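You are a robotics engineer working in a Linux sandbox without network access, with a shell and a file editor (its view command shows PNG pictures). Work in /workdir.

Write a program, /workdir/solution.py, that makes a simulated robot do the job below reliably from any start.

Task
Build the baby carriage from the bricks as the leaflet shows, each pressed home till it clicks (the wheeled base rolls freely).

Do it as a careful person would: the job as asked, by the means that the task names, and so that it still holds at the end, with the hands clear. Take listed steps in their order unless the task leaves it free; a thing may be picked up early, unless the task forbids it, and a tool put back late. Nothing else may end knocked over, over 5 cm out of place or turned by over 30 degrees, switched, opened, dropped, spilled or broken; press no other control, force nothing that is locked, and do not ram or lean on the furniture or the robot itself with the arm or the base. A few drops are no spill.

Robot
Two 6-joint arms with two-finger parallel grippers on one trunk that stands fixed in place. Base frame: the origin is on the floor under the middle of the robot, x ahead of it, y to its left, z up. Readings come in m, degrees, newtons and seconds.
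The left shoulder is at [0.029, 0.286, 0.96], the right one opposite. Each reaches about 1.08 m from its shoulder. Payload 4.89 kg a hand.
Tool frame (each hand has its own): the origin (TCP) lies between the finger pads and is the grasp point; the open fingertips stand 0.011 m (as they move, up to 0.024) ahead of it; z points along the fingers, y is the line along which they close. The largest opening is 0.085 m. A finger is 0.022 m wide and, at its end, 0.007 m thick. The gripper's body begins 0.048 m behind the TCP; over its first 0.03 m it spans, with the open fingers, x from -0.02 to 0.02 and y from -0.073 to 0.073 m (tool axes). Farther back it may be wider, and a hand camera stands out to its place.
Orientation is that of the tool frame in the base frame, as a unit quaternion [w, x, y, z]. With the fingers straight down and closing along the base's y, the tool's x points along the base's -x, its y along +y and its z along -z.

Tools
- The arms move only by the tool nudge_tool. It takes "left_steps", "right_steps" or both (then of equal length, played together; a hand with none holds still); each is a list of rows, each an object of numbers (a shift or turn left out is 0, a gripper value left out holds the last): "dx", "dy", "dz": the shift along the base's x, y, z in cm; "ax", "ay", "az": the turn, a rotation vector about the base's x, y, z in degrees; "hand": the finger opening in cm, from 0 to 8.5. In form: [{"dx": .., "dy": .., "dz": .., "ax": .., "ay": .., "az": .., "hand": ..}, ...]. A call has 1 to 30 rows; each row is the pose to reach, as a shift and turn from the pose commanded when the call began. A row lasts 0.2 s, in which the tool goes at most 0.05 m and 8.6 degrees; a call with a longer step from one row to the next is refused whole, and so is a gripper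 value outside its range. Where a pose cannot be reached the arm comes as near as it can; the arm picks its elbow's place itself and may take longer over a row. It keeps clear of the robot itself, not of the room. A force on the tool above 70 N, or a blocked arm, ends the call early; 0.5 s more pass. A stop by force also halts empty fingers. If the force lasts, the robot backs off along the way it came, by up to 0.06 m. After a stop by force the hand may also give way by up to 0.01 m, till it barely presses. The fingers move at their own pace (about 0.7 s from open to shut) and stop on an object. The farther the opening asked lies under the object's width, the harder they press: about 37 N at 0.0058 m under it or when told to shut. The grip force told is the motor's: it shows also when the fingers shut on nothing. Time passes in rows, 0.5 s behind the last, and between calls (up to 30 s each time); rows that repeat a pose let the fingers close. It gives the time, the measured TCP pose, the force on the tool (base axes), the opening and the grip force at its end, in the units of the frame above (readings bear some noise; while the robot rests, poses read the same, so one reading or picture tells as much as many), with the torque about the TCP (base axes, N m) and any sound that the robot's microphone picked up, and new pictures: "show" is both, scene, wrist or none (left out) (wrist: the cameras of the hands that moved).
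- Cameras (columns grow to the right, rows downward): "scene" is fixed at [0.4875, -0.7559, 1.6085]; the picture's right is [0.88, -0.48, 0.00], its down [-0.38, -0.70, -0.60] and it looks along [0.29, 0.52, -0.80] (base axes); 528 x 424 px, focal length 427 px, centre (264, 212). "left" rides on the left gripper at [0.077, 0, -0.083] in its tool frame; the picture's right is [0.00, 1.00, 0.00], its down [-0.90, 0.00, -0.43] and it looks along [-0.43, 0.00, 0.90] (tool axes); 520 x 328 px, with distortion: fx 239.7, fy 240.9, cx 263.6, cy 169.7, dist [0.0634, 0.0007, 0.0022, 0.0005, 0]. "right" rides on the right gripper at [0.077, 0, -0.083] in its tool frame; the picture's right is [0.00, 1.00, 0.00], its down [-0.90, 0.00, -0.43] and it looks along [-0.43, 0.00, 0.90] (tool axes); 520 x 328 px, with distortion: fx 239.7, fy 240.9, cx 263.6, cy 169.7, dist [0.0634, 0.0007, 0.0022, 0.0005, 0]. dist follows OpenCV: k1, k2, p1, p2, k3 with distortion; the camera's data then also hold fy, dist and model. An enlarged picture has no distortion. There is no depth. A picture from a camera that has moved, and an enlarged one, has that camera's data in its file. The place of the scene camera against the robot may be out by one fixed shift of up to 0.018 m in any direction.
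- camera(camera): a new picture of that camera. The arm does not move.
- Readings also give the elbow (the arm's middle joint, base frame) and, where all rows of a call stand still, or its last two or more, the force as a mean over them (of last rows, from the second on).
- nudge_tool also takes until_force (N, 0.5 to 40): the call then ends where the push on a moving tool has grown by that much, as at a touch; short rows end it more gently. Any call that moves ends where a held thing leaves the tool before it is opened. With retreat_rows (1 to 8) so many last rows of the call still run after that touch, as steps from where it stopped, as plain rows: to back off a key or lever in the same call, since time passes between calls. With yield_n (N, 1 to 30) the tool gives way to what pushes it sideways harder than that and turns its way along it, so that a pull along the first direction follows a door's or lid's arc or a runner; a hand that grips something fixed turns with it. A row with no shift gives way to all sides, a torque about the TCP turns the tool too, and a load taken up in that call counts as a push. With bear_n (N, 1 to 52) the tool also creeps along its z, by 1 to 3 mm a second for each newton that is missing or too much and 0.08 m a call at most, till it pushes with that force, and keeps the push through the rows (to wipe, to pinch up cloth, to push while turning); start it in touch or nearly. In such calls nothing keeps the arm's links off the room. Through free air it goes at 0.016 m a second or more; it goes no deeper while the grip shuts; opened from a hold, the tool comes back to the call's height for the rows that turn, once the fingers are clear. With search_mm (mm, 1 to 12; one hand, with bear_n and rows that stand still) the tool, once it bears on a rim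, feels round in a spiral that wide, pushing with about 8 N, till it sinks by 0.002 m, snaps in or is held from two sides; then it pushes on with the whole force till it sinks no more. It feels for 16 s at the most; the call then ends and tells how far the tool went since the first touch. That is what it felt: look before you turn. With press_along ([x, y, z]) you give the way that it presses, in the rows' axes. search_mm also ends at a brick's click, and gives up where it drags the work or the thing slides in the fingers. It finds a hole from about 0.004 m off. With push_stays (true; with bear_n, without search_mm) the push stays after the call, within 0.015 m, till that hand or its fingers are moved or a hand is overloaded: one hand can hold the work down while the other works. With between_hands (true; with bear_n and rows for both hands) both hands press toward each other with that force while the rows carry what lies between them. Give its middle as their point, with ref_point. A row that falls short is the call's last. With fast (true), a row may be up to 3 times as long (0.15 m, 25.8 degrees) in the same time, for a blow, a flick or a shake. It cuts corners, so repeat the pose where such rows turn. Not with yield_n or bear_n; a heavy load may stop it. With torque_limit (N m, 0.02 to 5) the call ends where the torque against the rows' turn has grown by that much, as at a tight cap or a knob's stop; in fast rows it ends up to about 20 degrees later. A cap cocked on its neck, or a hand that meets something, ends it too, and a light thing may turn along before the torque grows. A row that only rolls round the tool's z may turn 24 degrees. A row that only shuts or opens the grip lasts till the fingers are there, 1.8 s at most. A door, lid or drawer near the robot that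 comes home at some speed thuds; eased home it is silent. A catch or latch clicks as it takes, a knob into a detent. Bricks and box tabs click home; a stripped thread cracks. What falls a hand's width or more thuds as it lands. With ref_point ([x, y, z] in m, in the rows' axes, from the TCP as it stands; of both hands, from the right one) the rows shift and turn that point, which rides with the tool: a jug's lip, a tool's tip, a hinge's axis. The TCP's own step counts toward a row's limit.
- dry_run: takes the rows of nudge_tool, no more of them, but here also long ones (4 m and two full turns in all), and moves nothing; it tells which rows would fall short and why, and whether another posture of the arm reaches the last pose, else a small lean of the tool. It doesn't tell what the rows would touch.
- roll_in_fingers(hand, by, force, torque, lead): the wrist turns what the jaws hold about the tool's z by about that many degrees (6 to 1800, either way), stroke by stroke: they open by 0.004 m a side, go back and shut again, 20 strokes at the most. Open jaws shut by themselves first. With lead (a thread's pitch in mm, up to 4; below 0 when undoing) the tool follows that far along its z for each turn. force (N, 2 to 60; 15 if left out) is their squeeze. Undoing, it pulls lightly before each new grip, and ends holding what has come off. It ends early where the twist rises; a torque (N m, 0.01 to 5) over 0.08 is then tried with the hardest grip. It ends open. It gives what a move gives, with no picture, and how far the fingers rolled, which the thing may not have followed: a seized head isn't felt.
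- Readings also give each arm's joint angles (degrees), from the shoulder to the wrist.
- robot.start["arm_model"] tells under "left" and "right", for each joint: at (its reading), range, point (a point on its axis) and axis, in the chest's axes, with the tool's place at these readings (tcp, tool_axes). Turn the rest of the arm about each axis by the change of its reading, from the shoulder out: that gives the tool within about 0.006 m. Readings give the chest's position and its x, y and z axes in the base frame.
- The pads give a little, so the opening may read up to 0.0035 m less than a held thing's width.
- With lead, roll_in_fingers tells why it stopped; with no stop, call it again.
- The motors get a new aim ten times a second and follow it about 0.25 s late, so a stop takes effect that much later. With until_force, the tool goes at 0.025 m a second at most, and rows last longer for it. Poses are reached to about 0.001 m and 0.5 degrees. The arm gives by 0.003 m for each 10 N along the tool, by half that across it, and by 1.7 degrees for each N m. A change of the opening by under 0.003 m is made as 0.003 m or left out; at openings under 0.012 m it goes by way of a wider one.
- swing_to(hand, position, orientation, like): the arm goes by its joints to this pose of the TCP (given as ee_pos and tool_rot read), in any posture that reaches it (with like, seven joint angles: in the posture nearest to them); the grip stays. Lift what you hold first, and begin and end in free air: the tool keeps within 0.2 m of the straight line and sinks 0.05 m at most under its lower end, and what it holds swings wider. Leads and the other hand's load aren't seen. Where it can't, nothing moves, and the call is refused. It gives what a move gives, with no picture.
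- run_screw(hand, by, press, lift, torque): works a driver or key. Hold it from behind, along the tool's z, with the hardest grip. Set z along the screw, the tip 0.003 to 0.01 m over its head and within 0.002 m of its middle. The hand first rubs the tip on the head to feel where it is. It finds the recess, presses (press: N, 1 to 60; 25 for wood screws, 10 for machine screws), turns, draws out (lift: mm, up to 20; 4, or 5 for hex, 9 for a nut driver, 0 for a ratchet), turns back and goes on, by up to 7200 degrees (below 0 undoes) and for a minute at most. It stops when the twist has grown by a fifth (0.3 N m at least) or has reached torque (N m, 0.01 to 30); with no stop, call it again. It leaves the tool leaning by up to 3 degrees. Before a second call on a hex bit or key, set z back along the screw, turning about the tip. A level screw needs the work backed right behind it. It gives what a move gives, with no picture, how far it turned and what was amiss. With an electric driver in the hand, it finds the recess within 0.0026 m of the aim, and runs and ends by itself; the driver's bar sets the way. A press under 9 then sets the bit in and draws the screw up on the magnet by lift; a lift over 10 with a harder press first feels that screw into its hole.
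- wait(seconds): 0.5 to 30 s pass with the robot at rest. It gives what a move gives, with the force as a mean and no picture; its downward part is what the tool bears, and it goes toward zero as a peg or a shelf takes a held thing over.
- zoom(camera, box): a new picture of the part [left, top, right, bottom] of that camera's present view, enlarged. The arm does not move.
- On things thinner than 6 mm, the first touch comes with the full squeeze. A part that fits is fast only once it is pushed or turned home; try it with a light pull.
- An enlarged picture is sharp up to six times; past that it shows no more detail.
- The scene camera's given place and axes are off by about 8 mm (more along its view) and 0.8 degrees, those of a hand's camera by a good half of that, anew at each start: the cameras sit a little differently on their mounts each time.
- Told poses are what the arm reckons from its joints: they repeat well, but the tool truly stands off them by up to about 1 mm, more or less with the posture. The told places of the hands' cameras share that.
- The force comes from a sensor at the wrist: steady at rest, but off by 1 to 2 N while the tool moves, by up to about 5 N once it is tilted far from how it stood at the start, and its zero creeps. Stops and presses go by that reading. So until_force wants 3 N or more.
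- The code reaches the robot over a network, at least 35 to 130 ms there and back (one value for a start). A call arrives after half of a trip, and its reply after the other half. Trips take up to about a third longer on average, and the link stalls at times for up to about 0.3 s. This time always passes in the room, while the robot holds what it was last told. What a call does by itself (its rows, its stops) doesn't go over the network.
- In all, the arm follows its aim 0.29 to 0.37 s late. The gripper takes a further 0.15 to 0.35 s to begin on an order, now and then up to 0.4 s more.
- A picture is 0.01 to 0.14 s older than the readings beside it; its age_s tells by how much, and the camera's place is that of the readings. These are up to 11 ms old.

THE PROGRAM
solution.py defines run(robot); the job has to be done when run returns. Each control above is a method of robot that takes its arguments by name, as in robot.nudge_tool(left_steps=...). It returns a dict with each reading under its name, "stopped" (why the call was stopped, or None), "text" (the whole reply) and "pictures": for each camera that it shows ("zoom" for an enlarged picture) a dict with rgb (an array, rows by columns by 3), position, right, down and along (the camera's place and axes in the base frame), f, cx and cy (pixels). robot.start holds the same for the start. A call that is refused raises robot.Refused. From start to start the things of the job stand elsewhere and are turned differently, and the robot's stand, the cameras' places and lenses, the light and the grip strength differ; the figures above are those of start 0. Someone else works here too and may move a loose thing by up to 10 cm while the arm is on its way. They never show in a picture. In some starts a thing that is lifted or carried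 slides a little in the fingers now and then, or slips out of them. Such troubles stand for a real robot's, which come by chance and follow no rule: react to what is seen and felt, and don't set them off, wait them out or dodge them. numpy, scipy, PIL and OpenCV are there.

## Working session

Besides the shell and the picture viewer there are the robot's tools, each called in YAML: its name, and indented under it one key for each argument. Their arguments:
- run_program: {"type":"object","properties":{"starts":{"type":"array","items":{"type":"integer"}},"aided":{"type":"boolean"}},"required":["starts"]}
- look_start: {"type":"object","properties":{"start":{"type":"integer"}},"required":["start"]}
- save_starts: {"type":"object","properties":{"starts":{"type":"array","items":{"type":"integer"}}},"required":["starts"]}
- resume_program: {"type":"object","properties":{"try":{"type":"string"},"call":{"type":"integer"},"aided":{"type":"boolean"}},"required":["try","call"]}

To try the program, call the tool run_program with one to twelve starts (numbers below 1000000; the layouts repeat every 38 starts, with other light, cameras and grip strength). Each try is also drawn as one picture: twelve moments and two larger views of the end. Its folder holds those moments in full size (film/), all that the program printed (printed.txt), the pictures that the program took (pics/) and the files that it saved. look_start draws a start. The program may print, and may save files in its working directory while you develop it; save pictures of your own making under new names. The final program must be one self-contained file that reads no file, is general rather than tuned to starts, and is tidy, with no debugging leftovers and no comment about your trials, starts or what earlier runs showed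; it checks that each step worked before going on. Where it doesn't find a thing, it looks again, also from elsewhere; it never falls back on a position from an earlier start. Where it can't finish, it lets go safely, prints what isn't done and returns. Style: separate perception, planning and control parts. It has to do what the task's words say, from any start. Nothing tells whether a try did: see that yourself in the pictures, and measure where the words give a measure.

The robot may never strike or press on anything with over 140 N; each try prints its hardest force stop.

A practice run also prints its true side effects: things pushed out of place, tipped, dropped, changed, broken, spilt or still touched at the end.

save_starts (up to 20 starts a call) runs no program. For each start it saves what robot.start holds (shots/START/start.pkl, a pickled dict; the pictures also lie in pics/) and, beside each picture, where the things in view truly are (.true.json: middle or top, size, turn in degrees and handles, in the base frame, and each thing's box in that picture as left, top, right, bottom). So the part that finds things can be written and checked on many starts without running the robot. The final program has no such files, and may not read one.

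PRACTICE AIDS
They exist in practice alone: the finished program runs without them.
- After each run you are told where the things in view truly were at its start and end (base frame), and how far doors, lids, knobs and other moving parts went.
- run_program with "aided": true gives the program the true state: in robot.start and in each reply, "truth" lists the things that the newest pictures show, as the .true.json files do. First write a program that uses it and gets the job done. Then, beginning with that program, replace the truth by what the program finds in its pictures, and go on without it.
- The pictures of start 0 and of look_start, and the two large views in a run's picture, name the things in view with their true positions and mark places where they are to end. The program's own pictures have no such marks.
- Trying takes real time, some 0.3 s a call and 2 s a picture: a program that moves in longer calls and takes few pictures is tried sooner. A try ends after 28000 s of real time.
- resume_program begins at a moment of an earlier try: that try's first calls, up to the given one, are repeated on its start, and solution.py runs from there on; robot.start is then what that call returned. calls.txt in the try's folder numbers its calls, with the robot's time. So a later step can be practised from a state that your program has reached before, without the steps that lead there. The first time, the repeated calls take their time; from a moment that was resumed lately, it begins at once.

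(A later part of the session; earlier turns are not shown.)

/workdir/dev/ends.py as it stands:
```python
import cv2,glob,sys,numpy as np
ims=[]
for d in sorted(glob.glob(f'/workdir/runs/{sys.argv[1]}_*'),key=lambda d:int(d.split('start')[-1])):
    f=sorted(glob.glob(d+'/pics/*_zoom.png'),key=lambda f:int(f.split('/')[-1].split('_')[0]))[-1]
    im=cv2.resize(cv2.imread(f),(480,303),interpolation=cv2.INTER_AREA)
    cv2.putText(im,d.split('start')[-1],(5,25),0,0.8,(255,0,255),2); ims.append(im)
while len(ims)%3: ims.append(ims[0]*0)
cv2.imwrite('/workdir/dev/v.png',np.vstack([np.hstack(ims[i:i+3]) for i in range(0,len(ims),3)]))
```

```bash
cd /workdir && sed -n 1,140p src/b_model.py
```

```text
# =============================================================================
# The model: parts, leaflet and hand
# =============================================================================

PITCH = 16 * MM
PLAY = 0.5 * MM
BRICK_HEIGHT = 19.2 * MM
PLATE_HEIGHT = 6.4 * MM
SLOPE_LIP = 7.2 * MM
STUD_HEIGHT = 4.2 * MM
STUD_RADIUS = 4.62 * MM
HOLE_RADIUS = 2.9 * MM
WALL = 3 * MM
TUBE_RADII = (4.6 * MM, 6.6 * MM)
DECK_HEIGHT = 32 * MM
DECK_THICKNESS = 9.6 * MM
WHEEL_RADIUS = 14.5 * MM
WHEEL_BASE = 131 * MM
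WHEEL_SPAN = (34 * MM, 45 * MM)
EDGE_SPACING = 1.5 * MM
WORK_AREA = (0.5, 1.15, 0.85)


@dataclass(frozen=True)
class Wireframe:
    """Points on the edges of a thing, the edges' directions there, and the solids that hide some."""
    points: np.ndarray
    tangents: np.ndarray
    on_stud: np.ndarray
    solids: tuple = ()

    def moved(self, pose):
        return Wireframe(transform(pose, self.points), self.tangents @ pose[:3, :3].T, self.on_stud,
                         tuple(moved_planes(pose, planes) for planes in self.solids))

    def only(self, chosen):
        return Wireframe(self.points[chosen], self.tangents[chosen], self.on_stud[chosen], self.solids)

    def thinned(self, most_points):
        return self.only(slice(None, None, 1 + len(self.points) // most_points))

    @staticmethod
    def joined(frames):
        return Wireframe(np.vstack([frame.points for frame in frames]),
                         np.vstack([frame.tangents for frame in frames]),
                         np.hstack([frame.on_stud for frame in frames]),
                         tuple(planes for frame in frames for planes in frame.solids))

    @staticmethod
    def line(start, end, spacing=EDGE_SPACING):
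        start, end = np.asarray(start, float), np.asarray(end, float)
        length = np.linalg.norm(end - start)
        count = max(2, int(length / spacing))
        share = (np.arange(count)[:, None] + 1) / (count + 1)
        return Wireframe(start + share * (end - start), np.tile((end - start) / length, (count, 1)),
                         np.zeros(count, bool))

    @staticmethod
    def circle(centre, radius, on_stud=False):
        """A level circle."""
        count = 4 * int(np.ceil(np.pi * radius / 2 / EDGE_SPACING))
        angle = 2 * np.pi * np.arange(count) / count
        outward = np.c_[np.cos(angle), np.sin(angle), np.zeros(count)]
        return Wireframe(centre + radius * outward, np.cross((0, 0, 1), outward), np.full(count, on_stud))

    @staticmethod
    def cylinder(foot, radius, height, sides):
        """The top rim and the solid of an upright cylinder."""
        angle = 2 * np.pi * np.arange(sides) / sides
        normals = np.c_[np.cos(angle), np.sin(angle), np.zeros(sides)]
        inner = radius * np.cos(np.pi / sides)
        planes = np.vstack([np.c_[normals, normals @ foot + inner],
                            (0, 0, 1, foot[2] + height), (0, 0, -1, -foot[2])])
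        rim = Wireframe.circle(foot + (0, 0, height), radius)
        return Wireframe(rim.points, rim.tangents, rim.on_stud, (planes,))

    @staticmethod
    def prism(profile, half_width):
        """A solid with this anticlockwise (x, z) profile, drawn out along y."""
        lines, planes = [], [(0, 1, 0, half_width), (0, -1, 0, half_width)]
        for (x0, z0), (x1, z1) in zip(profile, profile[1:] + profile[:1]):
            lines.append(Wireframe.line((x0, -half_width, z0), (x0, half_width, z0)))
            lines += [Wireframe.line((x0, y, z0), (x1, y, z1)) for y in (-half_width, half_width)]
            normal = np.array([z1 - z0, 0, x0 - x1]) / np.hypot(x1 - x0, z1 - z0)
            planes.append((*normal, normal @ (x0, 0, z0)))
        edges = Wireframe.joined(lines)
        return Wireframe(edges.points, edges.tangents, edges.on_stud, (np.array(planes),))

    @staticmethod
    def stud(foot):
        outside = Wireframe.cylinder(foot, STUD_RADIUS, STUD_HEIGHT, 8)
        both = Wireframe.joined([outside, Wireframe.circle(foot + (0, 0, STUD_HEIGHT), HOLE_RADIUS)])
        return Wireframe(both.points, both.tangents, ~both.on_stud, both.solids)


class Kind:
    """A sort of part.  A slope has its studs at the -x end and falls toward +x."""

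    def __init__(self, name, colour, columns, height=BRICK_HEIGHT, form="block"):
        self.name, self.colour, self.height, self.form = name, colour, height, form
        rows = 4 if form == "base" else 2
        self.length, self.width = columns * PITCH - PLAY, rows * PITCH - PLAY
        self.symmetry = 360 if form == "slope" else 90 if columns == rows else 180
        self.tip_height = 16 * MM if form == "base" else 1.2 * MM if height < BRICK_HEIGHT else 6.5 * MM
        self.studs = np.array([((column + 0.5 - columns / 2) * PITCH, (row + 0.5 - rows / 2) * PITCH, height)
                               for column in range(1 if form == "slope" else columns) for row in range(rows)])
        self.body = self._body()
        self.wireframe = Wireframe.joined([self.body] + [Wireframe.stud(foot) for foot in self.studs])
        self.boxes = self._boxes()
        self.corners = self.wireframe.points[ConvexHull(self.wireframe.points).vertices]

    def _body(self):
        end = self.length / 2
        if self.form == "round":
            return Wireframe.joined([Wireframe.cylinder(np.zeros(3), end, self.height, 24),
                                     Wireframe.circle(np.zeros(3), end)])
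        low = self.height - DECK_THICKNESS if self.form == "base" else 0.0
        front = [(end, SLOPE_LIP), (PITCH - end, self.height)] if self.form == "slope" else [(end, self.height)]
        return Wireframe.prism([(-end, low), (end, low), *front, (-end, self.height)], self.width / 2)

    def underside(self):
        """The edges of the hollow under a brick: the inner side of its wall, and its tubes."""
        end, side = self.length / 2 - WALL, self.width / 2 - WALL
        if self.form == "round":
            return Wireframe.circle(np.zeros(3), end)
        corners = [(-end, -side, 0), (end, -side, 0), (end, side, 0), (-end, side, 0)]
        walls = [Wireframe.line(corners[index - 1], corners[index]) for index in range(4)]
        tubes = [Wireframe.circle(np.array([x - (self.length + PLAY) / 2, 0, 0]), radius)
                 for x in np.arange(PITCH, self.length, PITCH) for radius in TUBE_RADII]
        return Wireframe.joined(walls + tubes)

    def _boxes(self):
        end, side = self.length / 2, self.width / 2
        boxes = [Box.between(np.array([-end, -side, 0]), np.array([end, side, self.height + STUD_HEIGHT]))]
        if self.form == "base":
            for x, y in itertools.product((-1, 1), repeat=2):
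                boxes.append(Box.between(np.array([x * WHEEL_BASE / 2 - WHEEL_RADIUS, y * WHEEL_SPAN[0], 0]),
                                         np.array([x * WHEEL_BASE / 2 + WHEEL_RADIUS, y * WHEEL_SPAN[1],
                                                   2 * WHEEL_RADIUS])))
```

run_program:
  starts: [139,140,141,142,143,144,145,146,147,148,149,150]

```text
start 139: the program ran to its end; ended at 861 s after 541 calls; force stops 0; side effects: none; picture: runs/040_start139/film.png
truly, at the start (base frame, m): grey wheeled base middle [0.779, -0.088, 0.758], turned -90.0 degrees; red two-by-two brick middle [0.758, 0.038, 0.752], turned -55.0 degrees; red two-by-two brick middle [0.652, 0.096, 0.752], turned 39.0 degrees; orange round brick middle [0.645, 0.032, 0.752], turned -27.0 degrees; white two-by-six building plate middle [0.742, -0.271, 0.745], turned 38.0 degrees; blue two-by-four brick middle [0.743, 0.14, 0.752], turned 91.0 degrees; blue two-by-four brick middle [0.916, -0.151, 0.752], turned 20.0 degrees; light blue two-by-two brick middle [0.808, 0.225, 0.752], turned -111.0 degrees; yellow two-by-four brick middle [0.713, 0.306, 0.752], turned 2.0 degrees; light blue two-by-two brick middle [0.829, -0.378, 0.752], turned 165.0 degrees; pink two-by-two building plate middle [0.81, 0.168, 0.745], turned -171.0 degrees; red two-by-two brick middle [0.709, 0.512, 0.752], turned 10.0 degrees; light green two-by-four brick middle [0.839, 0.043, 0.752], turned -166.0 degrees; red two-by-two brick middle [0.74, -0.375, 0.752], turned 17.0 degrees; light green two-by-three brick middle [0.82, 0.37, 0.752], turned 5.0 degrees; light green two-by-two sloped brick middle [0.656, -0.07, 0.752], turned -138.0 degrees
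truly, at the end (base frame, m): grey wheeled base middle [0.763, -0.051, 0.758], turned -121.0 degrees; red two-by-two brick middle [0.755, -0.065, 0.784], turned -121.0 degrees; red two-by-two brick middle [0.788, -0.01, 0.784], turned 59.0 degrees; orange round brick middle [0.73, -0.106, 0.784], turned 149.0 degrees; white two-by-six building plate middle [0.771, -0.038, 0.797], turned 59.0 degrees; blue two-by-four brick middle [0.755, -0.065, 0.809], turned 59.0 degrees; blue two-by-four brick middle [0.788, -0.01, 0.809], turned 59.0 degrees; light blue two-by-two brick middle [0.796, 0.003, 0.829], turned -31.0 degrees; yellow two-by-four brick middle [0.771, -0.038, 0.829], turned 59.0 degrees; light blue two-by-two brick middle [0.747, -0.079, 0.829], turned 59.0 degrees; pink two-by-two building plate middle [0.763, -0.052, 0.841], turned 59.0 degrees; red two-by-two brick middle [0.747, -0.079, 0.848], turned -121.0 degrees; light green two-by-four brick middle [0.788, -0.01, 0.848], turned 59.0 degrees; red two-by-two brick middle [0.739, -0.093, 0.867], turned -121.0 degrees; light green two-by-three brick middle [0.776, -0.031, 0.867], turned 59.0 degrees; light green two-by-two sloped brick middle [0.796, 0.003, 0.867], turned 59.0 degrees
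moving the red 2x2 brick
moving the wheeled base
moving the green 2x2 slope
the carriage is built

start 140: the program ran to its end; ended at 1200 s after 738 calls; force stops 0; side effects: none; picture: runs/040_start140/film.png
truly, at the start (base frame, m): grey wheeled base middle [0.848, -0.132, 0.758], turned 166.0 degrees; red two-by-two brick middle [0.666, -0.436, 0.752], turned -58.0 degrees; red two-by-two brick middle [0.639, -0.254, 0.752], turned 31.0 degrees; orange round brick middle [0.759, 0.314, 0.752], turned 35.0 degrees; white two-by-six building plate middle [0.984, -0.365, 0.745], turned -51.0 degrees; blue two-by-four brick middle [0.899, 0.222, 0.752], turned -166.0 degrees; blue two-by-four brick middle [0.858, -0.246, 0.752], turned 41.0 degrees; light blue two-by-two brick middle [0.66, -0.086, 0.752], turned 70.0 degrees; yellow two-by-four brick middle [0.892, 0.062, 0.752], turned 73.0 degrees; light blue two-by-two brick middle [0.754, -0.429, 0.752], turned 94.0 degrees; pink two-by-two building plate middle [0.698, 0.203, 0.745], turned 14.0 degrees; red two-by-two brick middle [0.798, 0.236, 0.752], turned -73.0 degrees; light green two-by-four brick middle [0.914, 0.319, 0.752], turned 35.0 degrees; red two-by-two brick middle [0.769, -0.597, 0.752], turned -143.0 degrees; light green two-by-three brick middle [0.726, 0.115, 0.752], turned 136.0 degrees; light green two-by-two sloped brick middle [0.852, -0.32, 0.752], turned 98.0 degrees
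truly, at the end (base frame, m): grey wheeled base middle [0.756, -0.065, 0.758], turned 60.0 degrees; red two-by-two brick middle [0.733, -0.107, 0.867], turned -120.0 degrees; red two-by-two brick middle [0.78, -0.024, 0.784], turned 60.0 degrees; orange round brick middle [0.724, -0.121, 0.784], turned -120.0 degrees; white two-by-six building plate middle [0.764, -0.051, 0.797], turned 60.0 degrees; blue two-by-four brick middle [0.78, -0.024, 0.809], turned -120.0 degrees; blue two-by-four brick middle [0.749, -0.079, 0.809], turned -120.0 degrees; light blue two-by-two brick middle [0.788, -0.01, 0.829], turned 150.0 degrees; yellow two-by-four brick middle [0.765, -0.052, 0.829], turned 60.0 degrees; light blue two-by-two brick middle [0.741, -0.093, 0.829], turned -30.0 degrees; pink two-by-two building plate middle [0.757, -0.065, 0.842], turned -120.0 degrees; red two-by-two brick middle [0.748, -0.079, 0.784], turned 150.0 degrees; light green two-by-four brick middle [0.781, -0.024, 0.848], turned 60.0 degrees; red two-by-two brick middle [0.741, -0.093, 0.848], turned 150.0 degrees; light green two-by-three brick middle [0.769, -0.045, 0.867], turned -120.0 degrees; light green two-by-two sloped brick middle [0.789, -0.01, 0.867], turned 60.0 degrees
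moving the light blue 2x2 brick
moving the green 2x3 slope
moving the wheeled base
moving the white 2x6 plate
moving the black 2x4 brick
trouble: the yellow 2x4 brick is not in the fingers as it should be
trouble: the yellow 2x4 brick is not in the fingers as it should be
trouble: the yellow 2x4 brick is not in the fingers as it should be
trouble: the light blue 2x2 brick is not in the fingers as it should be
trouble: the light blue 2x2 brick is not in the fingers as it should be
trouble: the green 2x3 brick is not in the fingers as it should be
the carriage is built

start 141: the program ran to its end; ended at 911 s after 567 calls; force stops 0; side effects: none; picture: runs/040_start141/film.png
truly, at the start (base frame, m): grey wheeled base middle [0.905, -0.011, 0.758], turned -88.0 degrees; red two-by-two brick middle [0.851, -0.233, 0.752], turned -35.0 degrees; red two-by-two brick middle [0.983, -0.266, 0.752], turned 12.0 degrees; orange round brick middle [0.932, 0.259, 0.752], turned -102.0 degrees; white two-by-six building plate middle [0.848, -0.154, 0.745], turned -157.0 degrees; blue two-by-four brick middle [0.709, 0.308, 0.752], turned 35.0 degrees; blue two-by-four brick middle [0.931, -0.352, 0.752], turned -166.0 degrees; light blue two-by-two brick middle [0.795, 0.22, 0.752], turned -68.0 degrees; yellow two-by-four brick middle [0.772, 0.024, 0.752], turned -122.0 degrees; light blue two-by-two brick middle [0.726, -0.362, 0.752], turned -30.0 degrees; pink two-by-two building plate middle [0.981, 0.323, 0.745], turned 171.0 degrees; red two-by-two brick middle [0.67, -0.026, 0.752], turned 153.0 degrees; light green two-by-four brick middle [0.871, 0.157, 0.752], turned 82.0 degrees; red two-by-two brick middle [0.765, -0.207, 0.752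], turned 1.0 degrees; light green two-by-three brick middle [0.826, 0.306, 0.752], turned 170.0 degrees; light green two-by-two sloped brick middle [0.669, -0.295, 0.752], turned -98.0 degrees
truly, at the end (base frame, m): grey wheeled base middle [0.76, -0.016, 0.758], turned -91.0 degrees; red two-by-two brick middle [0.76, -0.048, 0.848], turned -91.0 degrees; red two-by-two brick middle [0.76, -0.064, 0.867], turned -91.0 degrees; orange round brick middle [0.759, -0.08, 0.784], turned 179.0 degrees; white two-by-six building plate middle [0.761, 0.0, 0.796], turned -91.0 degrees; blue two-by-four brick middle [0.76, -0.032, 0.809], turned -91.0 degrees; blue two-by-four brick middle [0.761, 0.032, 0.809], turned -91.0 degrees; light blue two-by-two brick middle [0.761, 0.048, 0.828], turned -1.0 degrees; yellow two-by-four brick middle [0.761, 0.0, 0.829], turned -91.0 degrees; light blue two-by-two brick middle [0.76, -0.048, 0.829], turned -91.0 degrees; pink two-by-two building plate middle [0.761, -0.016, 0.841], turned 89.0 degrees; red two-by-two brick middle [0.76, -0.032, 0.784], turned 89.0 degrees; light green two-by-four brick middle [0.761, 0.032, 0.848], turned -91.0 degrees; red two-by-two brick middle [0.761, 0.032, 0.784], turned 89.0 degrees; light green two-by-three brick middle [0.761, 0.008, 0.867], turned -91.0 degrees; light green two-by-two sloped brick middle [0.762, 0.048, 0.867], turned 89.0 degrees
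moving the yellow 2x4 brick
moving the green 2x3 slope
moving the wheeled base
moving the pink 2x2 plate
moving the red 2x2 brick
moving the black 2x4 brick
the carriage is built

start 142: the program ran to its end; ended at 948 s after 614 calls; force stops 0; side effects: none; picture: runs/040_start142/film.png
truly, at the start (base frame, m): grey wheeled base middle [0.894, 0.072, 0.758], turned 91.0 degrees; red two-by-two brick middle [0.785, -0.262, 0.752], turned -75.0 degrees; red two-by-two brick middle [0.966, -0.047, 0.752], turned 141.0 degrees; orange round brick middle [0.786, 0.108, 0.752], turned -84.0 degrees; white two-by-six building plate middle [0.733, -0.164, 0.745], turned -173.0 degrees; blue two-by-four brick middle [1.015, 0.359, 0.752], turned 139.0 degrees; blue two-by-four brick middle [0.957, -0.267, 0.752], turned 101.0 degrees; light blue two-by-two brick middle [0.85, 0.278, 0.752], turned 20.0 degrees; yellow two-by-four brick middle [0.775, -0.021, 0.752], turned 40.0 degrees; light blue two-by-two brick middle [0.802, -0.102, 0.752], turned 45.0 degrees; pink two-by-two building plate middle [0.873, 0.362, 0.745], turned 20.0 degrees; red two-by-two brick middle [0.855, 0.196, 0.752], turned 154.0 degrees; light green two-by-four brick middle [0.96, 0.246, 0.752], turned -150.0 degrees; red two-by-two brick middle [0.754, -0.323, 0.752], turned 163.0 degrees; light green two-by-three brick middle [1.003, 0.125, 0.752], turned -43.0 degrees; light green two-by-two sloped brick middle [0.829, -0.436, 0.752], turned -144.0 degrees
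truly, at the end (base frame, m): grey wheeled base middle [0.758, 0.041, 0.758], turned 105.0 degrees; red two-by-two brick middle [0.745, 0.087, 0.784], turned 15.0 degrees; red two-by-two brick middle [0.771, -0.006, 0.867], turned 15.0 degrees; orange round brick middle [0.775, -0.021, 0.784], turned -165.0 degrees; white two-by-six building plate middle [0.754, 0.056, 0.796], turned -75.0 degrees; blue two-by-four brick middle [0.745, 0.087, 0.809], turned -75.0 degrees; blue two-by-four brick middle [0.762, 0.025, 0.809], turned 105.0 degrees; light blue two-by-two brick middle [0.767, 0.01, 0.829], turned -75.0 degrees; yellow two-by-four brick middle [0.754, 0.056, 0.829], turned 105.0 degrees; light blue two-by-two brick middle [0.741, 0.102, 0.829], turned 105.0 degrees; pink two-by-two building plate middle [0.758, 0.041, 0.841], turned -75.0 degrees; red two-by-two brick middle [0.767, 0.01, 0.848], turned 105.0 degrees; light green two-by-four brick middle [0.745, 0.087, 0.848], turned -75.0 degrees; red two-by-two brick middle [0.762, 0.025, 0.784], turned 105.0 degrees; light green two-by-three brick middle [0.752, 0.064, 0.867], turned 105.0 degrees; light green two-by-two sloped brick middle [0.741, 0.102, 0.867], turned 106.0 degrees
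moving the orange round brick
moving the yellow 2x4 brick
moving the wheeled base
moving the blue 2x4 brick
trouble: the light blue 2x2 brick slipped out of the fingers
moving the green 2x3 brick
moving the red 2x2 brick
the carriage is built

start 143: the program ran to its end; ended at 836 s after 544 calls; force stops 0; side effects: none; picture: runs/040_start143/film.png
truly, at the start (base frame, m): grey wheeled base middle [0.887, -0.049, 0.758], turned 95.0 degrees; red two-by-two brick middle [0.958, -0.194, 0.752], turned 77.0 degrees; red two-by-two brick middle [0.909, -0.422, 0.752], turned 30.0 degrees; orange round brick middle [0.912, 0.317, 0.752], turned 156.0 degrees; white two-by-six building plate middle [0.868, -0.331, 0.745], turned 124.0 degrees; blue two-by-four brick middle [0.814, 0.513, 0.752], turned 73.0 degrees; blue two-by-four brick middle [0.772, -0.147, 0.752], turned 73.0 degrees; light blue two-by-two brick middle [0.912, 0.099, 0.752], turned -34.0 degrees; yellow two-by-four brick middle [0.858, 0.416, 0.752], turned -14.0 degrees; light blue two-by-two brick middle [0.712, -0.224, 0.752], turned 44.0 degrees; pink two-by-two building plate middle [0.699, 0.424, 0.745], turned 66.0 degrees; red two-by-two brick middle [0.832, 0.256, 0.752], turned -12.0 degrees; light green two-by-four brick middle [0.755, 0.342, 0.752], turned 57.0 degrees; red two-by-two brick middle [0.856, -0.509, 0.752], turned -114.0 degrees; light green two-by-three brick middle [0.683, 0.122, 0.752], turned -161.0 degrees; light green two-by-two sloped brick middle [0.865, -0.228, 0.752], turned 24.0 degrees
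truly, at the end (base frame, m): grey wheeled base middle [0.779, 0.038, 0.758], turned 122.0 degrees; red two-by-two brick middle [0.805, -0.003, 0.867], turned 32.0 degrees; red two-by-two brick middle [0.796, 0.011, 0.848], turned -58.0 degrees; orange round brick middle [0.813, -0.016, 0.784], turned 122.0 degrees; white two-by-six building plate middle [0.771, 0.052, 0.797], turned -58.0 degrees; blue two-by-four brick middle [0.788, 0.025, 0.809], turned -58.0 degrees; blue two-by-four brick middle [0.754, 0.079, 0.809], turned 122.0 degrees; light blue two-by-two brick middle [0.746, 0.093, 0.829], turned 122.0 degrees; yellow two-by-four brick middle [0.771, 0.052, 0.829], turned 122.0 degrees; light blue two-by-two brick middle [0.796, 0.011, 0.829], turned -58.0 degrees; pink two-by-two building plate middle [0.779, 0.039, 0.841], turned 32.0 degrees; red two-by-two brick middle [0.754, 0.079, 0.784], turned 122.0 degrees; light green two-by-four brick middle [0.754, 0.079, 0.848], turned 122.0 degrees; red two-by-two brick middle [0.788, 0.025, 0.784], turned -148.0 degrees; light green two-by-three brick middle [0.767, 0.059, 0.867], turned -58.0 degrees; light green two-by-two sloped brick middle [0.746, 0.093, 0.867], turned 122.0 degrees
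moving the wheeled base
trouble: the red 2x2 brick is not where it was
moving the green 2x3 brick
moving the red 2x2 brick
the carriage is built

start 144: the program ran to its end; ended at 855 s after 612 calls; force stops 0; side effects: none; picture: runs/040_start144/film.png
truly, at the start (base frame, m): grey wheeled base middle [0.788, -0.111, 0.758], turned 34.0 degrees; red two-by-two brick middle [0.627, -0.139, 0.752], turned 44.0 degrees; red two-by-two brick middle [0.7, -0.567, 0.752], turned 13.0 degrees; orange round brick middle [0.796, 0.132, 0.752], turned -38.0 degrees; white two-by-six building plate middle [0.776, -0.276, 0.745], turned -84.0 degrees; blue two-by-four brick middle [0.939, -0.081, 0.752], turned -30.0 degrees; blue two-by-four brick middle [0.94, -0.359, 0.752], turned -31.0 degrees; light blue two-by-two brick middle [0.648, 0.213, 0.752], turned 2.0 degrees; yellow two-by-four brick middle [0.848, -0.271, 0.752], turned 158.0 degrees; light blue two-by-two brick middle [0.764, -0.596, 0.752], turned 139.0 degrees; pink two-by-two building plate middle [0.721, 0.037, 0.745], turned 139.0 degrees; red two-by-two brick middle [0.898, 0.023, 0.752], turned 41.0 degrees; light green two-by-four brick middle [0.964, 0.138, 0.752], turned -99.0 degrees; red two-by-two brick middle [0.679, -0.334, 0.752], turned -141.0 degrees; light green two-by-three brick middle [0.869, 0.124, 0.752], turned 25.0 degrees; light green two-by-two sloped brick middle [0.811, -0.423, 0.752], turned 57.0 degrees
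truly, at the end (base frame, m): grey wheeled base middle [0.739, -0.079, 0.758], turned 45.0 degrees; red two-by-two brick middle [0.728, -0.091, 0.784], turned -135.0 degrees; red two-by-two brick middle [0.773, -0.046, 0.784], turned 45.0 degrees; orange round brick middle [0.693, -0.124, 0.784], turned -135.0 degrees; white two-by-six building plate middle [0.75, -0.068, 0.797], turned 45.0 degrees; blue two-by-four brick middle [0.773, -0.046, 0.809], turned 45.0 degrees; blue two-by-four brick middle [0.728, -0.091, 0.809], turned -135.0 degrees; light blue two-by-two brick middle [0.716, -0.102, 0.829], turned -135.0 degrees; yellow two-by-four brick middle [0.75, -0.068, 0.829], turned -135.0 degrees; light blue two-by-two brick middle [0.785, -0.035, 0.829], turned -135.0 degrees; pink two-by-two building plate middle [0.739, -0.08, 0.841], turned 45.0 degrees; red two-by-two brick middle [0.705, -0.113, 0.867], turned -45.0 degrees; light green two-by-four brick middle [0.773, -0.046, 0.848], turned 45.0 degrees; red two-by-two brick middle [0.716, -0.102, 0.848], turned 45.0 degrees; light green two-by-three brick middle [0.756, -0.063, 0.867], turned 45.0 degrees; light green two-by-two sloped brick middle [0.785, -0.035, 0.867], turned 45.0 degrees
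moving the wheeled base
moving the blue 2x4 brick
moving the green 2x4 brick
moving the red 2x2 brick
the carriage is built

start 145: the program ran to its end; ended at 855 s after 529 calls; force stops 0; side effects: none; picture: runs/040_start145/film.png
truly, at the start (base frame, m): grey wheeled base middle [0.919, -0.009, 0.758], turned -97.0 degrees; red two-by-two brick middle [0.953, -0.236, 0.752], turned 49.0 degrees; red two-by-two brick middle [0.77, -0.045, 0.752], turned -167.0 degrees; orange round brick middle [0.855, 0.142, 0.752], turned -14.0 degrees; white two-by-six building plate middle [0.86, -0.527, 0.745], turned -67.0 degrees; blue two-by-four brick middle [0.806, 0.4, 0.752], turned 47.0 degrees; blue two-by-four brick middle [0.685, -0.211, 0.752], turned 108.0 degrees; light blue two-by-two brick middle [0.688, 0.328, 0.752], turned 123.0 degrees; yellow two-by-four brick middle [0.829, 0.2, 0.752], turned 0.0 degrees; light blue two-by-two brick middle [0.814, -0.132, 0.752], turned 148.0 degrees; pink two-by-two building plate middle [0.7, 0.267, 0.745], turned 98.0 degrees; red two-by-two brick middle [0.846, 0.312, 0.752], turned -161.0 degrees; light green two-by-four brick middle [0.728, 0.185, 0.752], turned -77.0 degrees; red two-by-two brick middle [0.731, -0.325, 0.752], turned -28.0 degrees; light green two-by-three brick middle [0.954, 0.242, 0.752], turned 27.0 degrees; light green two-by-two sloped brick middle [0.883, -0.173, 0.752], turned 160.0 degrees
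truly, at the end (base frame, m): grey wheeled base middle [0.765, -0.053, 0.758], turned -136.0 degrees; red two-by-two brick middle [0.731, -0.086, 0.867], turned -136.0 degrees; red two-by-two brick middle [0.742, -0.075, 0.848], turned 44.0 degrees; orange round brick middle [0.719, -0.098, 0.784], turned -136.0 degrees; white two-by-six building plate middle [0.777, -0.042, 0.797], turned 44.0 degrees; blue two-by-four brick middle [0.754, -0.064, 0.809], turned -136.0 degrees; blue two-by-four brick middle [0.8, -0.019, 0.809], turned -136.0 degrees; light blue two-by-two brick middle [0.742, -0.075, 0.829], turned -46.0 degrees; yellow two-by-four brick middle [0.777, -0.042, 0.829], turned 44.0 degrees; light blue two-by-two brick middle [0.811, -0.008, 0.829], turned -136.0 degrees; pink two-by-two building plate middle [0.765, -0.053, 0.841], turned -46.0 degrees; red two-by-two brick middle [0.754, -0.064, 0.784], turned 44.0 degrees; light green two-by-four brick middle [0.8, -0.019, 0.848], turned 44.0 degrees; red two-by-two brick middle [0.8, -0.019, 0.784], turned 44.0 degrees; light green two-by-three brick middle [0.782, -0.036, 0.867], turned 44.0 degrees; light green two-by-two sloped brick middle [0.811, -0.008, 0.867], turned 45.0 degrees
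moving the red 2x2 brick
moving the wheeled base
trouble: the fingers did not close on the orange round brick
moving the green 2x3 slope
the carriage is built

start 146: the program ran to its end; ended at 822 s after 568 calls; force stops 0; side effects: none; picture: runs/040_start146/film.png
truly, at the start (base frame, m): grey wheeled base middle [0.866, -0.068, 0.758], turned -97.0 degrees; red two-by-two brick middle [0.693, -0.308, 0.752], turned -129.0 degrees; red two-by-two brick middle [0.695, -0.377, 0.752], turned 151.0 degrees; orange round brick middle [0.628, -0.078, 0.752], turned -132.0 degrees; white two-by-six building plate middle [0.878, -0.236, 0.745], turned 171.0 degrees; blue two-by-four brick middle [0.681, 0.369, 0.752], turned 131.0 degrees; blue two-by-four brick middle [0.755, 0.021, 0.752], turned -158.0 degrees; light blue two-by-two brick middle [0.84, 0.066, 0.752], turned -82.0 degrees; yellow two-by-four brick middle [0.663, 0.191, 0.752], turned -101.0 degrees; light blue two-by-two brick middle [0.75, -0.185, 0.752], turned -101.0 degrees; pink two-by-two building plate middle [0.663, 0.272, 0.745], turned -102.0 degrees; red two-by-two brick middle [0.816, 0.314, 0.752], turned 116.0 degrees; light green two-by-four brick middle [0.763, 0.213, 0.752], turned -154.0 degrees; red two-by-two brick middle [0.76, -0.343, 0.752], turned 179.0 degrees; light green two-by-three brick middle [0.877, 0.417, 0.752], turned -96.0 degrees; light green two-by-two sloped brick middle [0.841, -0.396, 0.752], turned -178.0 degrees
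truly, at the end (base frame, m): grey wheeled base middle [0.702, -0.096, 0.758], turned -119.0 degrees; red two-by-two brick middle [0.679, -0.139, 0.867], turned 150.0 degrees; red two-by-two brick middle [0.726, -0.055, 0.784], turned -120.0 degrees; orange round brick middle [0.671, -0.152, 0.784], turned 151.0 degrees; white two-by-six building plate middle [0.71, -0.083, 0.797], turned -119.0 degrees; blue two-by-four brick middle [0.726, -0.055, 0.809], turned -119.0 degrees; blue two-by-four brick middle [0.695, -0.11, 0.809], turned 61.0 degrees; light blue two-by-two brick middle [0.734, -0.041, 0.829], turned 61.0 degrees; yellow two-by-four brick middle [0.71, -0.083, 0.829], turned -120.0 degrees; light blue two-by-two brick middle [0.687, -0.124, 0.829], turned 151.0 degrees; pink two-by-two building plate middle [0.703, -0.097, 0.842], turned 150.0 degrees; red two-by-two brick middle [0.687, -0.125, 0.848], turned -30.0 degrees; light green two-by-four brick middle [0.726, -0.055, 0.848], turned -119.0 degrees; red two-by-two brick middle [0.694, -0.11, 0.784], turned 60.0 degrees; light green two-by-three brick middle [0.715, -0.076, 0.867], turned -119.0 degrees; light green two-by-two sloped brick middle [0.735, -0.041, 0.867], turned 61.0 degrees
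moving the wheeled base
trouble: the green 2x3 brick slipped out of the fingers
moving the green 2x2 slope
moving the green 2x3 slope
the carriage is built

start 147: the program ran to its end; ended at 1000 s after 616 calls; force stops 0; side effects: none; picture: runs/040_start147/film.png
truly, at the start (base frame, m): grey wheeled base middle [0.758, -0.082, 0.758], turned 159.0 degrees; red two-by-two brick middle [0.817, -0.294, 0.752], turned 130.0 degrees; red two-by-two brick middle [0.643, -0.423, 0.752], turned -155.0 degrees; orange round brick middle [0.659, 0.049, 0.752], turned 101.0 degrees; white two-by-six building plate middle [0.963, -0.169, 0.745], turned 112.0 degrees; blue two-by-four brick middle [0.906, 0.075, 0.752], turned 104.0 degrees; blue two-by-four brick middle [0.724, -0.209, 0.752], turned -102.0 degrees; light blue two-by-two brick middle [0.814, 0.509, 0.752], turned 15.0 degrees; yellow two-by-four brick middle [0.675, 0.196, 0.752], turned 178.0 degrees; light blue two-by-two brick middle [0.922, -0.288, 0.752], turned -19.0 degrees; pink two-by-two building plate middle [0.714, 0.42, 0.745], turned -77.0 degrees; red two-by-two brick middle [0.65, 0.283, 0.752], turned -66.0 degrees; light green two-by-four brick middle [0.696, 0.118, 0.752], turned 67.0 degrees; red two-by-two brick middle [0.747, -0.355, 0.752], turned -175.0 degrees; light green two-by-three brick middle [0.627, 0.12, 0.752], turned -113.0 degrees; light green two-by-two sloped brick middle [0.888, -0.012, 0.752], turned -130.0 degrees
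truly, at the end (base frame, m): grey wheeled base middle [0.763, -0.059, 0.758], turned 46.0 degrees; red two-by-two brick middle [0.741, -0.082, 0.848], turned 46.0 degrees; orange round brick middle [0.718, -0.105, 0.784], turned -44.0 degrees; white two-by-six building plate middle [0.774, -0.048, 0.797], turned -134.0 degrees; blue two-by-four brick middle [0.796, -0.025, 0.809], turned -134.0 degrees; blue two-by-four brick middle [0.752, -0.07, 0.809], turned 46.0 degrees; light blue two-by-two brick middle [0.74, -0.082, 0.829], turned -134.0 degrees; yellow two-by-four brick middle [0.774, -0.048, 0.829], turned -134.0 degrees; light blue two-by-two brick middle [0.808, -0.013, 0.829], turned 46.0 degrees; pink two-by-two building plate middle [0.763, -0.059, 0.841], turned 136.0 degrees; red two-by-two brick middle [0.796, -0.025, 0.784], turned -44.0 degrees; light green two-by-four brick middle [0.796, -0.025, 0.848], turned 46.0 degrees; red two-by-two brick middle [0.751, -0.07, 0.784], turned 46.0 degrees; light green two-by-three brick middle [0.78, -0.042, 0.867], turned -134.0 degrees; light green two-by-two sloped brick middle [0.808, -0.013, 0.867], turned 46.0 degrees; black two-by-four brick middle [0.729, -0.094, 0.886], turned -44.0 degrees
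moving the wheeled base
drawing the white 2x6 plate aside
trouble: the white 2x6 plate was hard to get at
moving the white 2x6 plate
moving the green 2x2 slope
trouble: the light blue 2x2 brick slipped out of the fingers
trouble: the green 2x3 slope is not where it was
trouble: the green 2x3 slope slipped out of the fingers
moving the green 2x3 slope
the carriage is built

start 148: the program ran to its end; ended at 838 s after 546 calls; force stops 0; side effects: none; picture: runs/040_start148/film.png
truly, at the start (base frame, m): grey wheeled base middle [0.935, -0.098, 0.758], turned -67.0 degrees; red two-by-two brick middle [0.95, -0.434, 0.752], turned 8.0 degrees; red two-by-two brick middle [0.808, -0.248, 0.752], turned 121.0 degrees; orange round brick middle [0.629, 0.079, 0.752], turned 138.0 degrees; white two-by-six building plate middle [0.758, -0.372, 0.745], turned 99.0 degrees; blue two-by-four brick middle [0.668, 0.321, 0.752], turned 142.0 degrees; blue two-by-four brick middle [0.795, -0.094, 0.752], turned 165.0 degrees; light blue two-by-two brick middle [0.719, -0.015, 0.752], turned -80.0 degrees; yellow two-by-four brick middle [0.92, 0.1, 0.752], turned 116.0 degrees; light blue two-by-two brick middle [0.702, -0.466, 0.752], turned 103.0 degrees; pink two-by-two building plate middle [0.727, 0.058, 0.745], turned -5.0 degrees; red two-by-two brick middle [0.798, 0.039, 0.752], turned 64.0 degrees; light green two-by-four brick middle [0.868, 0.251, 0.752], turned 27.0 degrees; red two-by-two brick middle [0.728, -0.179, 0.752], turned 111.0 degrees; light green two-by-three brick middle [0.627, 0.23, 0.752], turned -78.0 degrees; light green two-by-two sloped brick middle [0.836, -0.346, 0.752], turned -77.0 degrees
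truly, at the end (base frame, m): grey wheeled base middle [0.698, -0.055, 0.758], turned -89.0 degrees; red two-by-two brick middle [0.7, -0.103, 0.867], turned -89.0 degrees; red two-by-two brick middle [0.697, -0.007, 0.784], turned -179.0 degrees; orange round brick middle [0.699, -0.119, 0.784], turned 1.0 degrees; white two-by-six building plate middle [0.698, -0.039, 0.797], turned -89.0 degrees; blue two-by-four brick middle [0.699, -0.071, 0.809], turned 91.0 degrees; blue two-by-four brick middle [0.698, -0.007, 0.809], turned -89.0 degrees; light blue two-by-two brick middle [0.697, 0.009, 0.829], turned 1.0 degrees; yellow two-by-four brick middle [0.698, -0.039, 0.829], turned -89.0 degrees; light blue two-by-two brick middle [0.699, -0.087, 0.829], turned 1.0 degrees; pink two-by-two building plate middle [0.699, -0.055, 0.841], turned -179.0 degrees; red two-by-two brick middle [0.698, -0.071, 0.784], turned 1.0 degrees; light green two-by-four brick middle [0.698, -0.007, 0.848], turned 91.0 degrees; red two-by-two brick middle [0.699, -0.087, 0.848], turned 91.0 degrees; light green two-by-three brick middle [0.699, -0.031, 0.867], turned 91.0 degrees; light green two-by-two sloped brick middle [0.698, 0.009, 0.867], turned 91.0 degrees
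moving the light blue 2x2 brick
moving the wheeled base
moving the yellow 2x4 brick
pressing again on the red 2x2 brick
the carriage is built

start 149: the program ran to its end; ended at 890 s after 600 calls; force stops 0; side effects: none; picture: runs/040_start149/film.png
truly, at the start (base frame, m): grey wheeled base middle [0.85, 0.053, 0.758], turned 146.0 degrees; red two-by-two brick middle [0.635, -0.326, 0.752], turned 113.0 degrees; red two-by-two brick middle [0.704, 0.069, 0.752], turned -83.0 degrees; orange round brick middle [0.706, 0.142, 0.752], turned -68.0 degrees; white two-by-six building plate middle [0.788, -0.189, 0.745], turned -83.0 degrees; blue two-by-four brick middle [0.986, 0.21, 0.752], turned -118.0 degrees; blue two-by-four brick middle [0.912, -0.316, 0.752], turned -126.0 degrees; light blue two-by-two brick middle [0.854, 0.195, 0.752], turned -46.0 degrees; yellow two-by-four brick middle [1.06, 0.225, 0.752], turned -122.0 degrees; light blue two-by-two brick middle [0.671, -0.102, 0.752], turned -7.0 degrees; pink two-by-two building plate middle [0.769, 0.519, 0.745], turned -121.0 degrees; red two-by-two brick middle [0.857, 0.392, 0.752], turned -167.0 degrees; light green two-by-four brick middle [0.709, 0.303, 0.752], turned -140.0 degrees; red two-by-two brick middle [0.814, -0.324, 0.752], turned -135.0 degrees; light green two-by-three brick middle [0.631, 0.039, 0.752], turned 0.0 degrees; light green two-by-two sloped brick middle [0.823, -0.075, 0.752], turned -172.0 degrees
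truly, at the end (base frame, m): grey wheeled base middle [0.76, -0.017, 0.758], turned 59.0 degrees; red two-by-two brick middle [0.784, 0.025, 0.784], turned 149.0 degrees; red two-by-two brick middle [0.736, -0.058, 0.867], turned 149.0 degrees; orange round brick middle [0.727, -0.072, 0.784], turned 149.0 degrees; white two-by-six building plate middle [0.768, -0.003, 0.797], turned -121.0 degrees; blue two-by-four brick middle [0.784, 0.025, 0.809], turned 59.0 degrees; blue two-by-four brick middle [0.752, -0.031, 0.809], turned 60.0 degrees; light blue two-by-two brick middle [0.793, 0.038, 0.829], turned 59.0 degrees; yellow two-by-four brick middle [0.768, -0.003, 0.829], turned 59.0 degrees; light blue two-by-two brick middle [0.744, -0.044, 0.829], turned 149.0 degrees; pink two-by-two building plate middle [0.76, -0.017, 0.841], turned 59.0 degrees; red two-by-two brick middle [0.752, -0.03, 0.784], turned 59.0 degrees; light green two-by-four brick middle [0.785, 0.024, 0.848], turned -121.0 degrees; red two-by-two brick middle [0.744, -0.044, 0.848], turned 149.0 degrees; light green two-by-three brick middle [0.772, 0.004, 0.867], turned 59.0 degrees; light green two-by-two sloped brick middle [0.793, 0.038, 0.867], turned 59.0 degrees
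moving the wheeled base
moving the light blue 2x2 brick
moving the blue 2x4 brick
moving the yellow 2x4 brick
moving the green 2x2 slope
looking for: red 2x2 brick
the carriage is built

start 150: the program ran to its end; ended at 1006 s after 614 calls; force stops 0; side effects: none; picture: runs/040_start150/film.png
truly, at the start (base frame, m): grey wheeled base middle [0.916, -0.174, 0.758], turned 49.0 degrees; red two-by-two brick middle [0.829, -0.555, 0.752], turned 49.0 degrees; red two-by-two brick middle [0.781, -0.125, 0.752], turned 68.0 degrees; orange round brick middle [0.647, 0.238, 0.752], turned 68.0 degrees; white two-by-six building plate middle [0.795, -0.39, 0.745], turned -102.0 degrees; blue two-by-four brick middle [0.832, 0.175, 0.752], turned 171.0 degrees; blue two-by-four brick middle [0.696, -0.246, 0.752], turned 127.0 degrees; light blue two-by-two brick middle [1.01, 0.14, 0.752], turned -47.0 degrees; yellow two-by-four brick middle [0.799, 0.258, 0.752], turned -142.0 degrees; light blue two-by-two brick middle [0.72, -0.616, 0.752], turned 175.0 degrees; pink two-by-two building plate middle [0.668, 0.06, 0.745], turned -97.0 degrees; red two-by-two brick middle [0.904, 0.104, 0.752], turned -101.0 degrees; light green two-by-four brick middle [0.77, 0.065, 0.752], turned -44.0 degrees; red two-by-two brick middle [0.676, -0.34, 0.752], turned -120.0 degrees; light green two-by-three brick middle [0.67, 0.156, 0.752], turned 141.0 degrees; light green two-by-two sloped brick middle [0.731, -0.457, 0.752], turned -64.0 degrees
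truly, at the end (base frame, m): grey wheeled base middle [0.721, -0.08, 0.758], turned 59.0 degrees; red two-by-two brick middle [0.705, -0.107, 0.848], turned -31.0 degrees; red two-by-two brick middle [0.745, -0.038, 0.784], turned 149.0 degrees; orange round brick middle [0.688, -0.135, 0.784], turned -31.0 degrees; white two-by-six building plate middle [0.729, -0.066, 0.797], turned -121.0 degrees; blue two-by-four brick middle [0.713, -0.094, 0.809], turned 59.0 degrees; blue two-by-four brick middle [0.745, -0.039, 0.809], turned -121.0 degrees; light blue two-by-two brick middle [0.754, -0.025, 0.829], turned 59.0 degrees; yellow two-by-four brick middle [0.729, -0.066, 0.829], turned -121.0 degrees; light blue two-by-two brick middle [0.705, -0.107, 0.829], turned 59.0 degrees; pink two-by-two building plate middle [0.721, -0.08, 0.841], turned 149.0 degrees; red two-by-two brick middle [0.697, -0.121, 0.867], turned 149.0 degrees; light green two-by-four brick middle [0.746, -0.039, 0.848], turned 59.0 degrees; red two-by-two brick middle [0.713, -0.093, 0.784], turned 149.0 degrees; light green two-by-three brick middle [0.733, -0.059, 0.867], turned -121.0 degrees; light green two-by-two sloped brick middle [0.754, -0.025, 0.867], turned 59.0 degrees
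moving the green 2x3 slope
moving the wheeled base
trouble: the wheeled base slipped out of the fingers
looking for: wheeled base
standing up the wheeled base
looking for: red 2x2 brick, green 2x3 slope
looking for: red 2x2 brick
moving the wheeled base
trouble: the red 2x2 brick slipped out of the fingers
moving the light blue 2x2 brick
trouble: the green 2x3 slope met something on its way down
moving the black 2x4 brick
the carriage is built
```

```bash
cd /workdir && python3 dev/ends.py 040 && ls runs/040_start140 && cat runs/040_start140/calls.txt | head -5 && ls runs/040_start140/pics | wc -l
```

```text
calls.txt
film
film.png
pics
printed.txt
solution.py
1 1.8 s nudge_tool
2 1.9 s zoom
3 2.0 s zoom
4 3.8 s nudge_tool
5 3.9 s zoom
312
```

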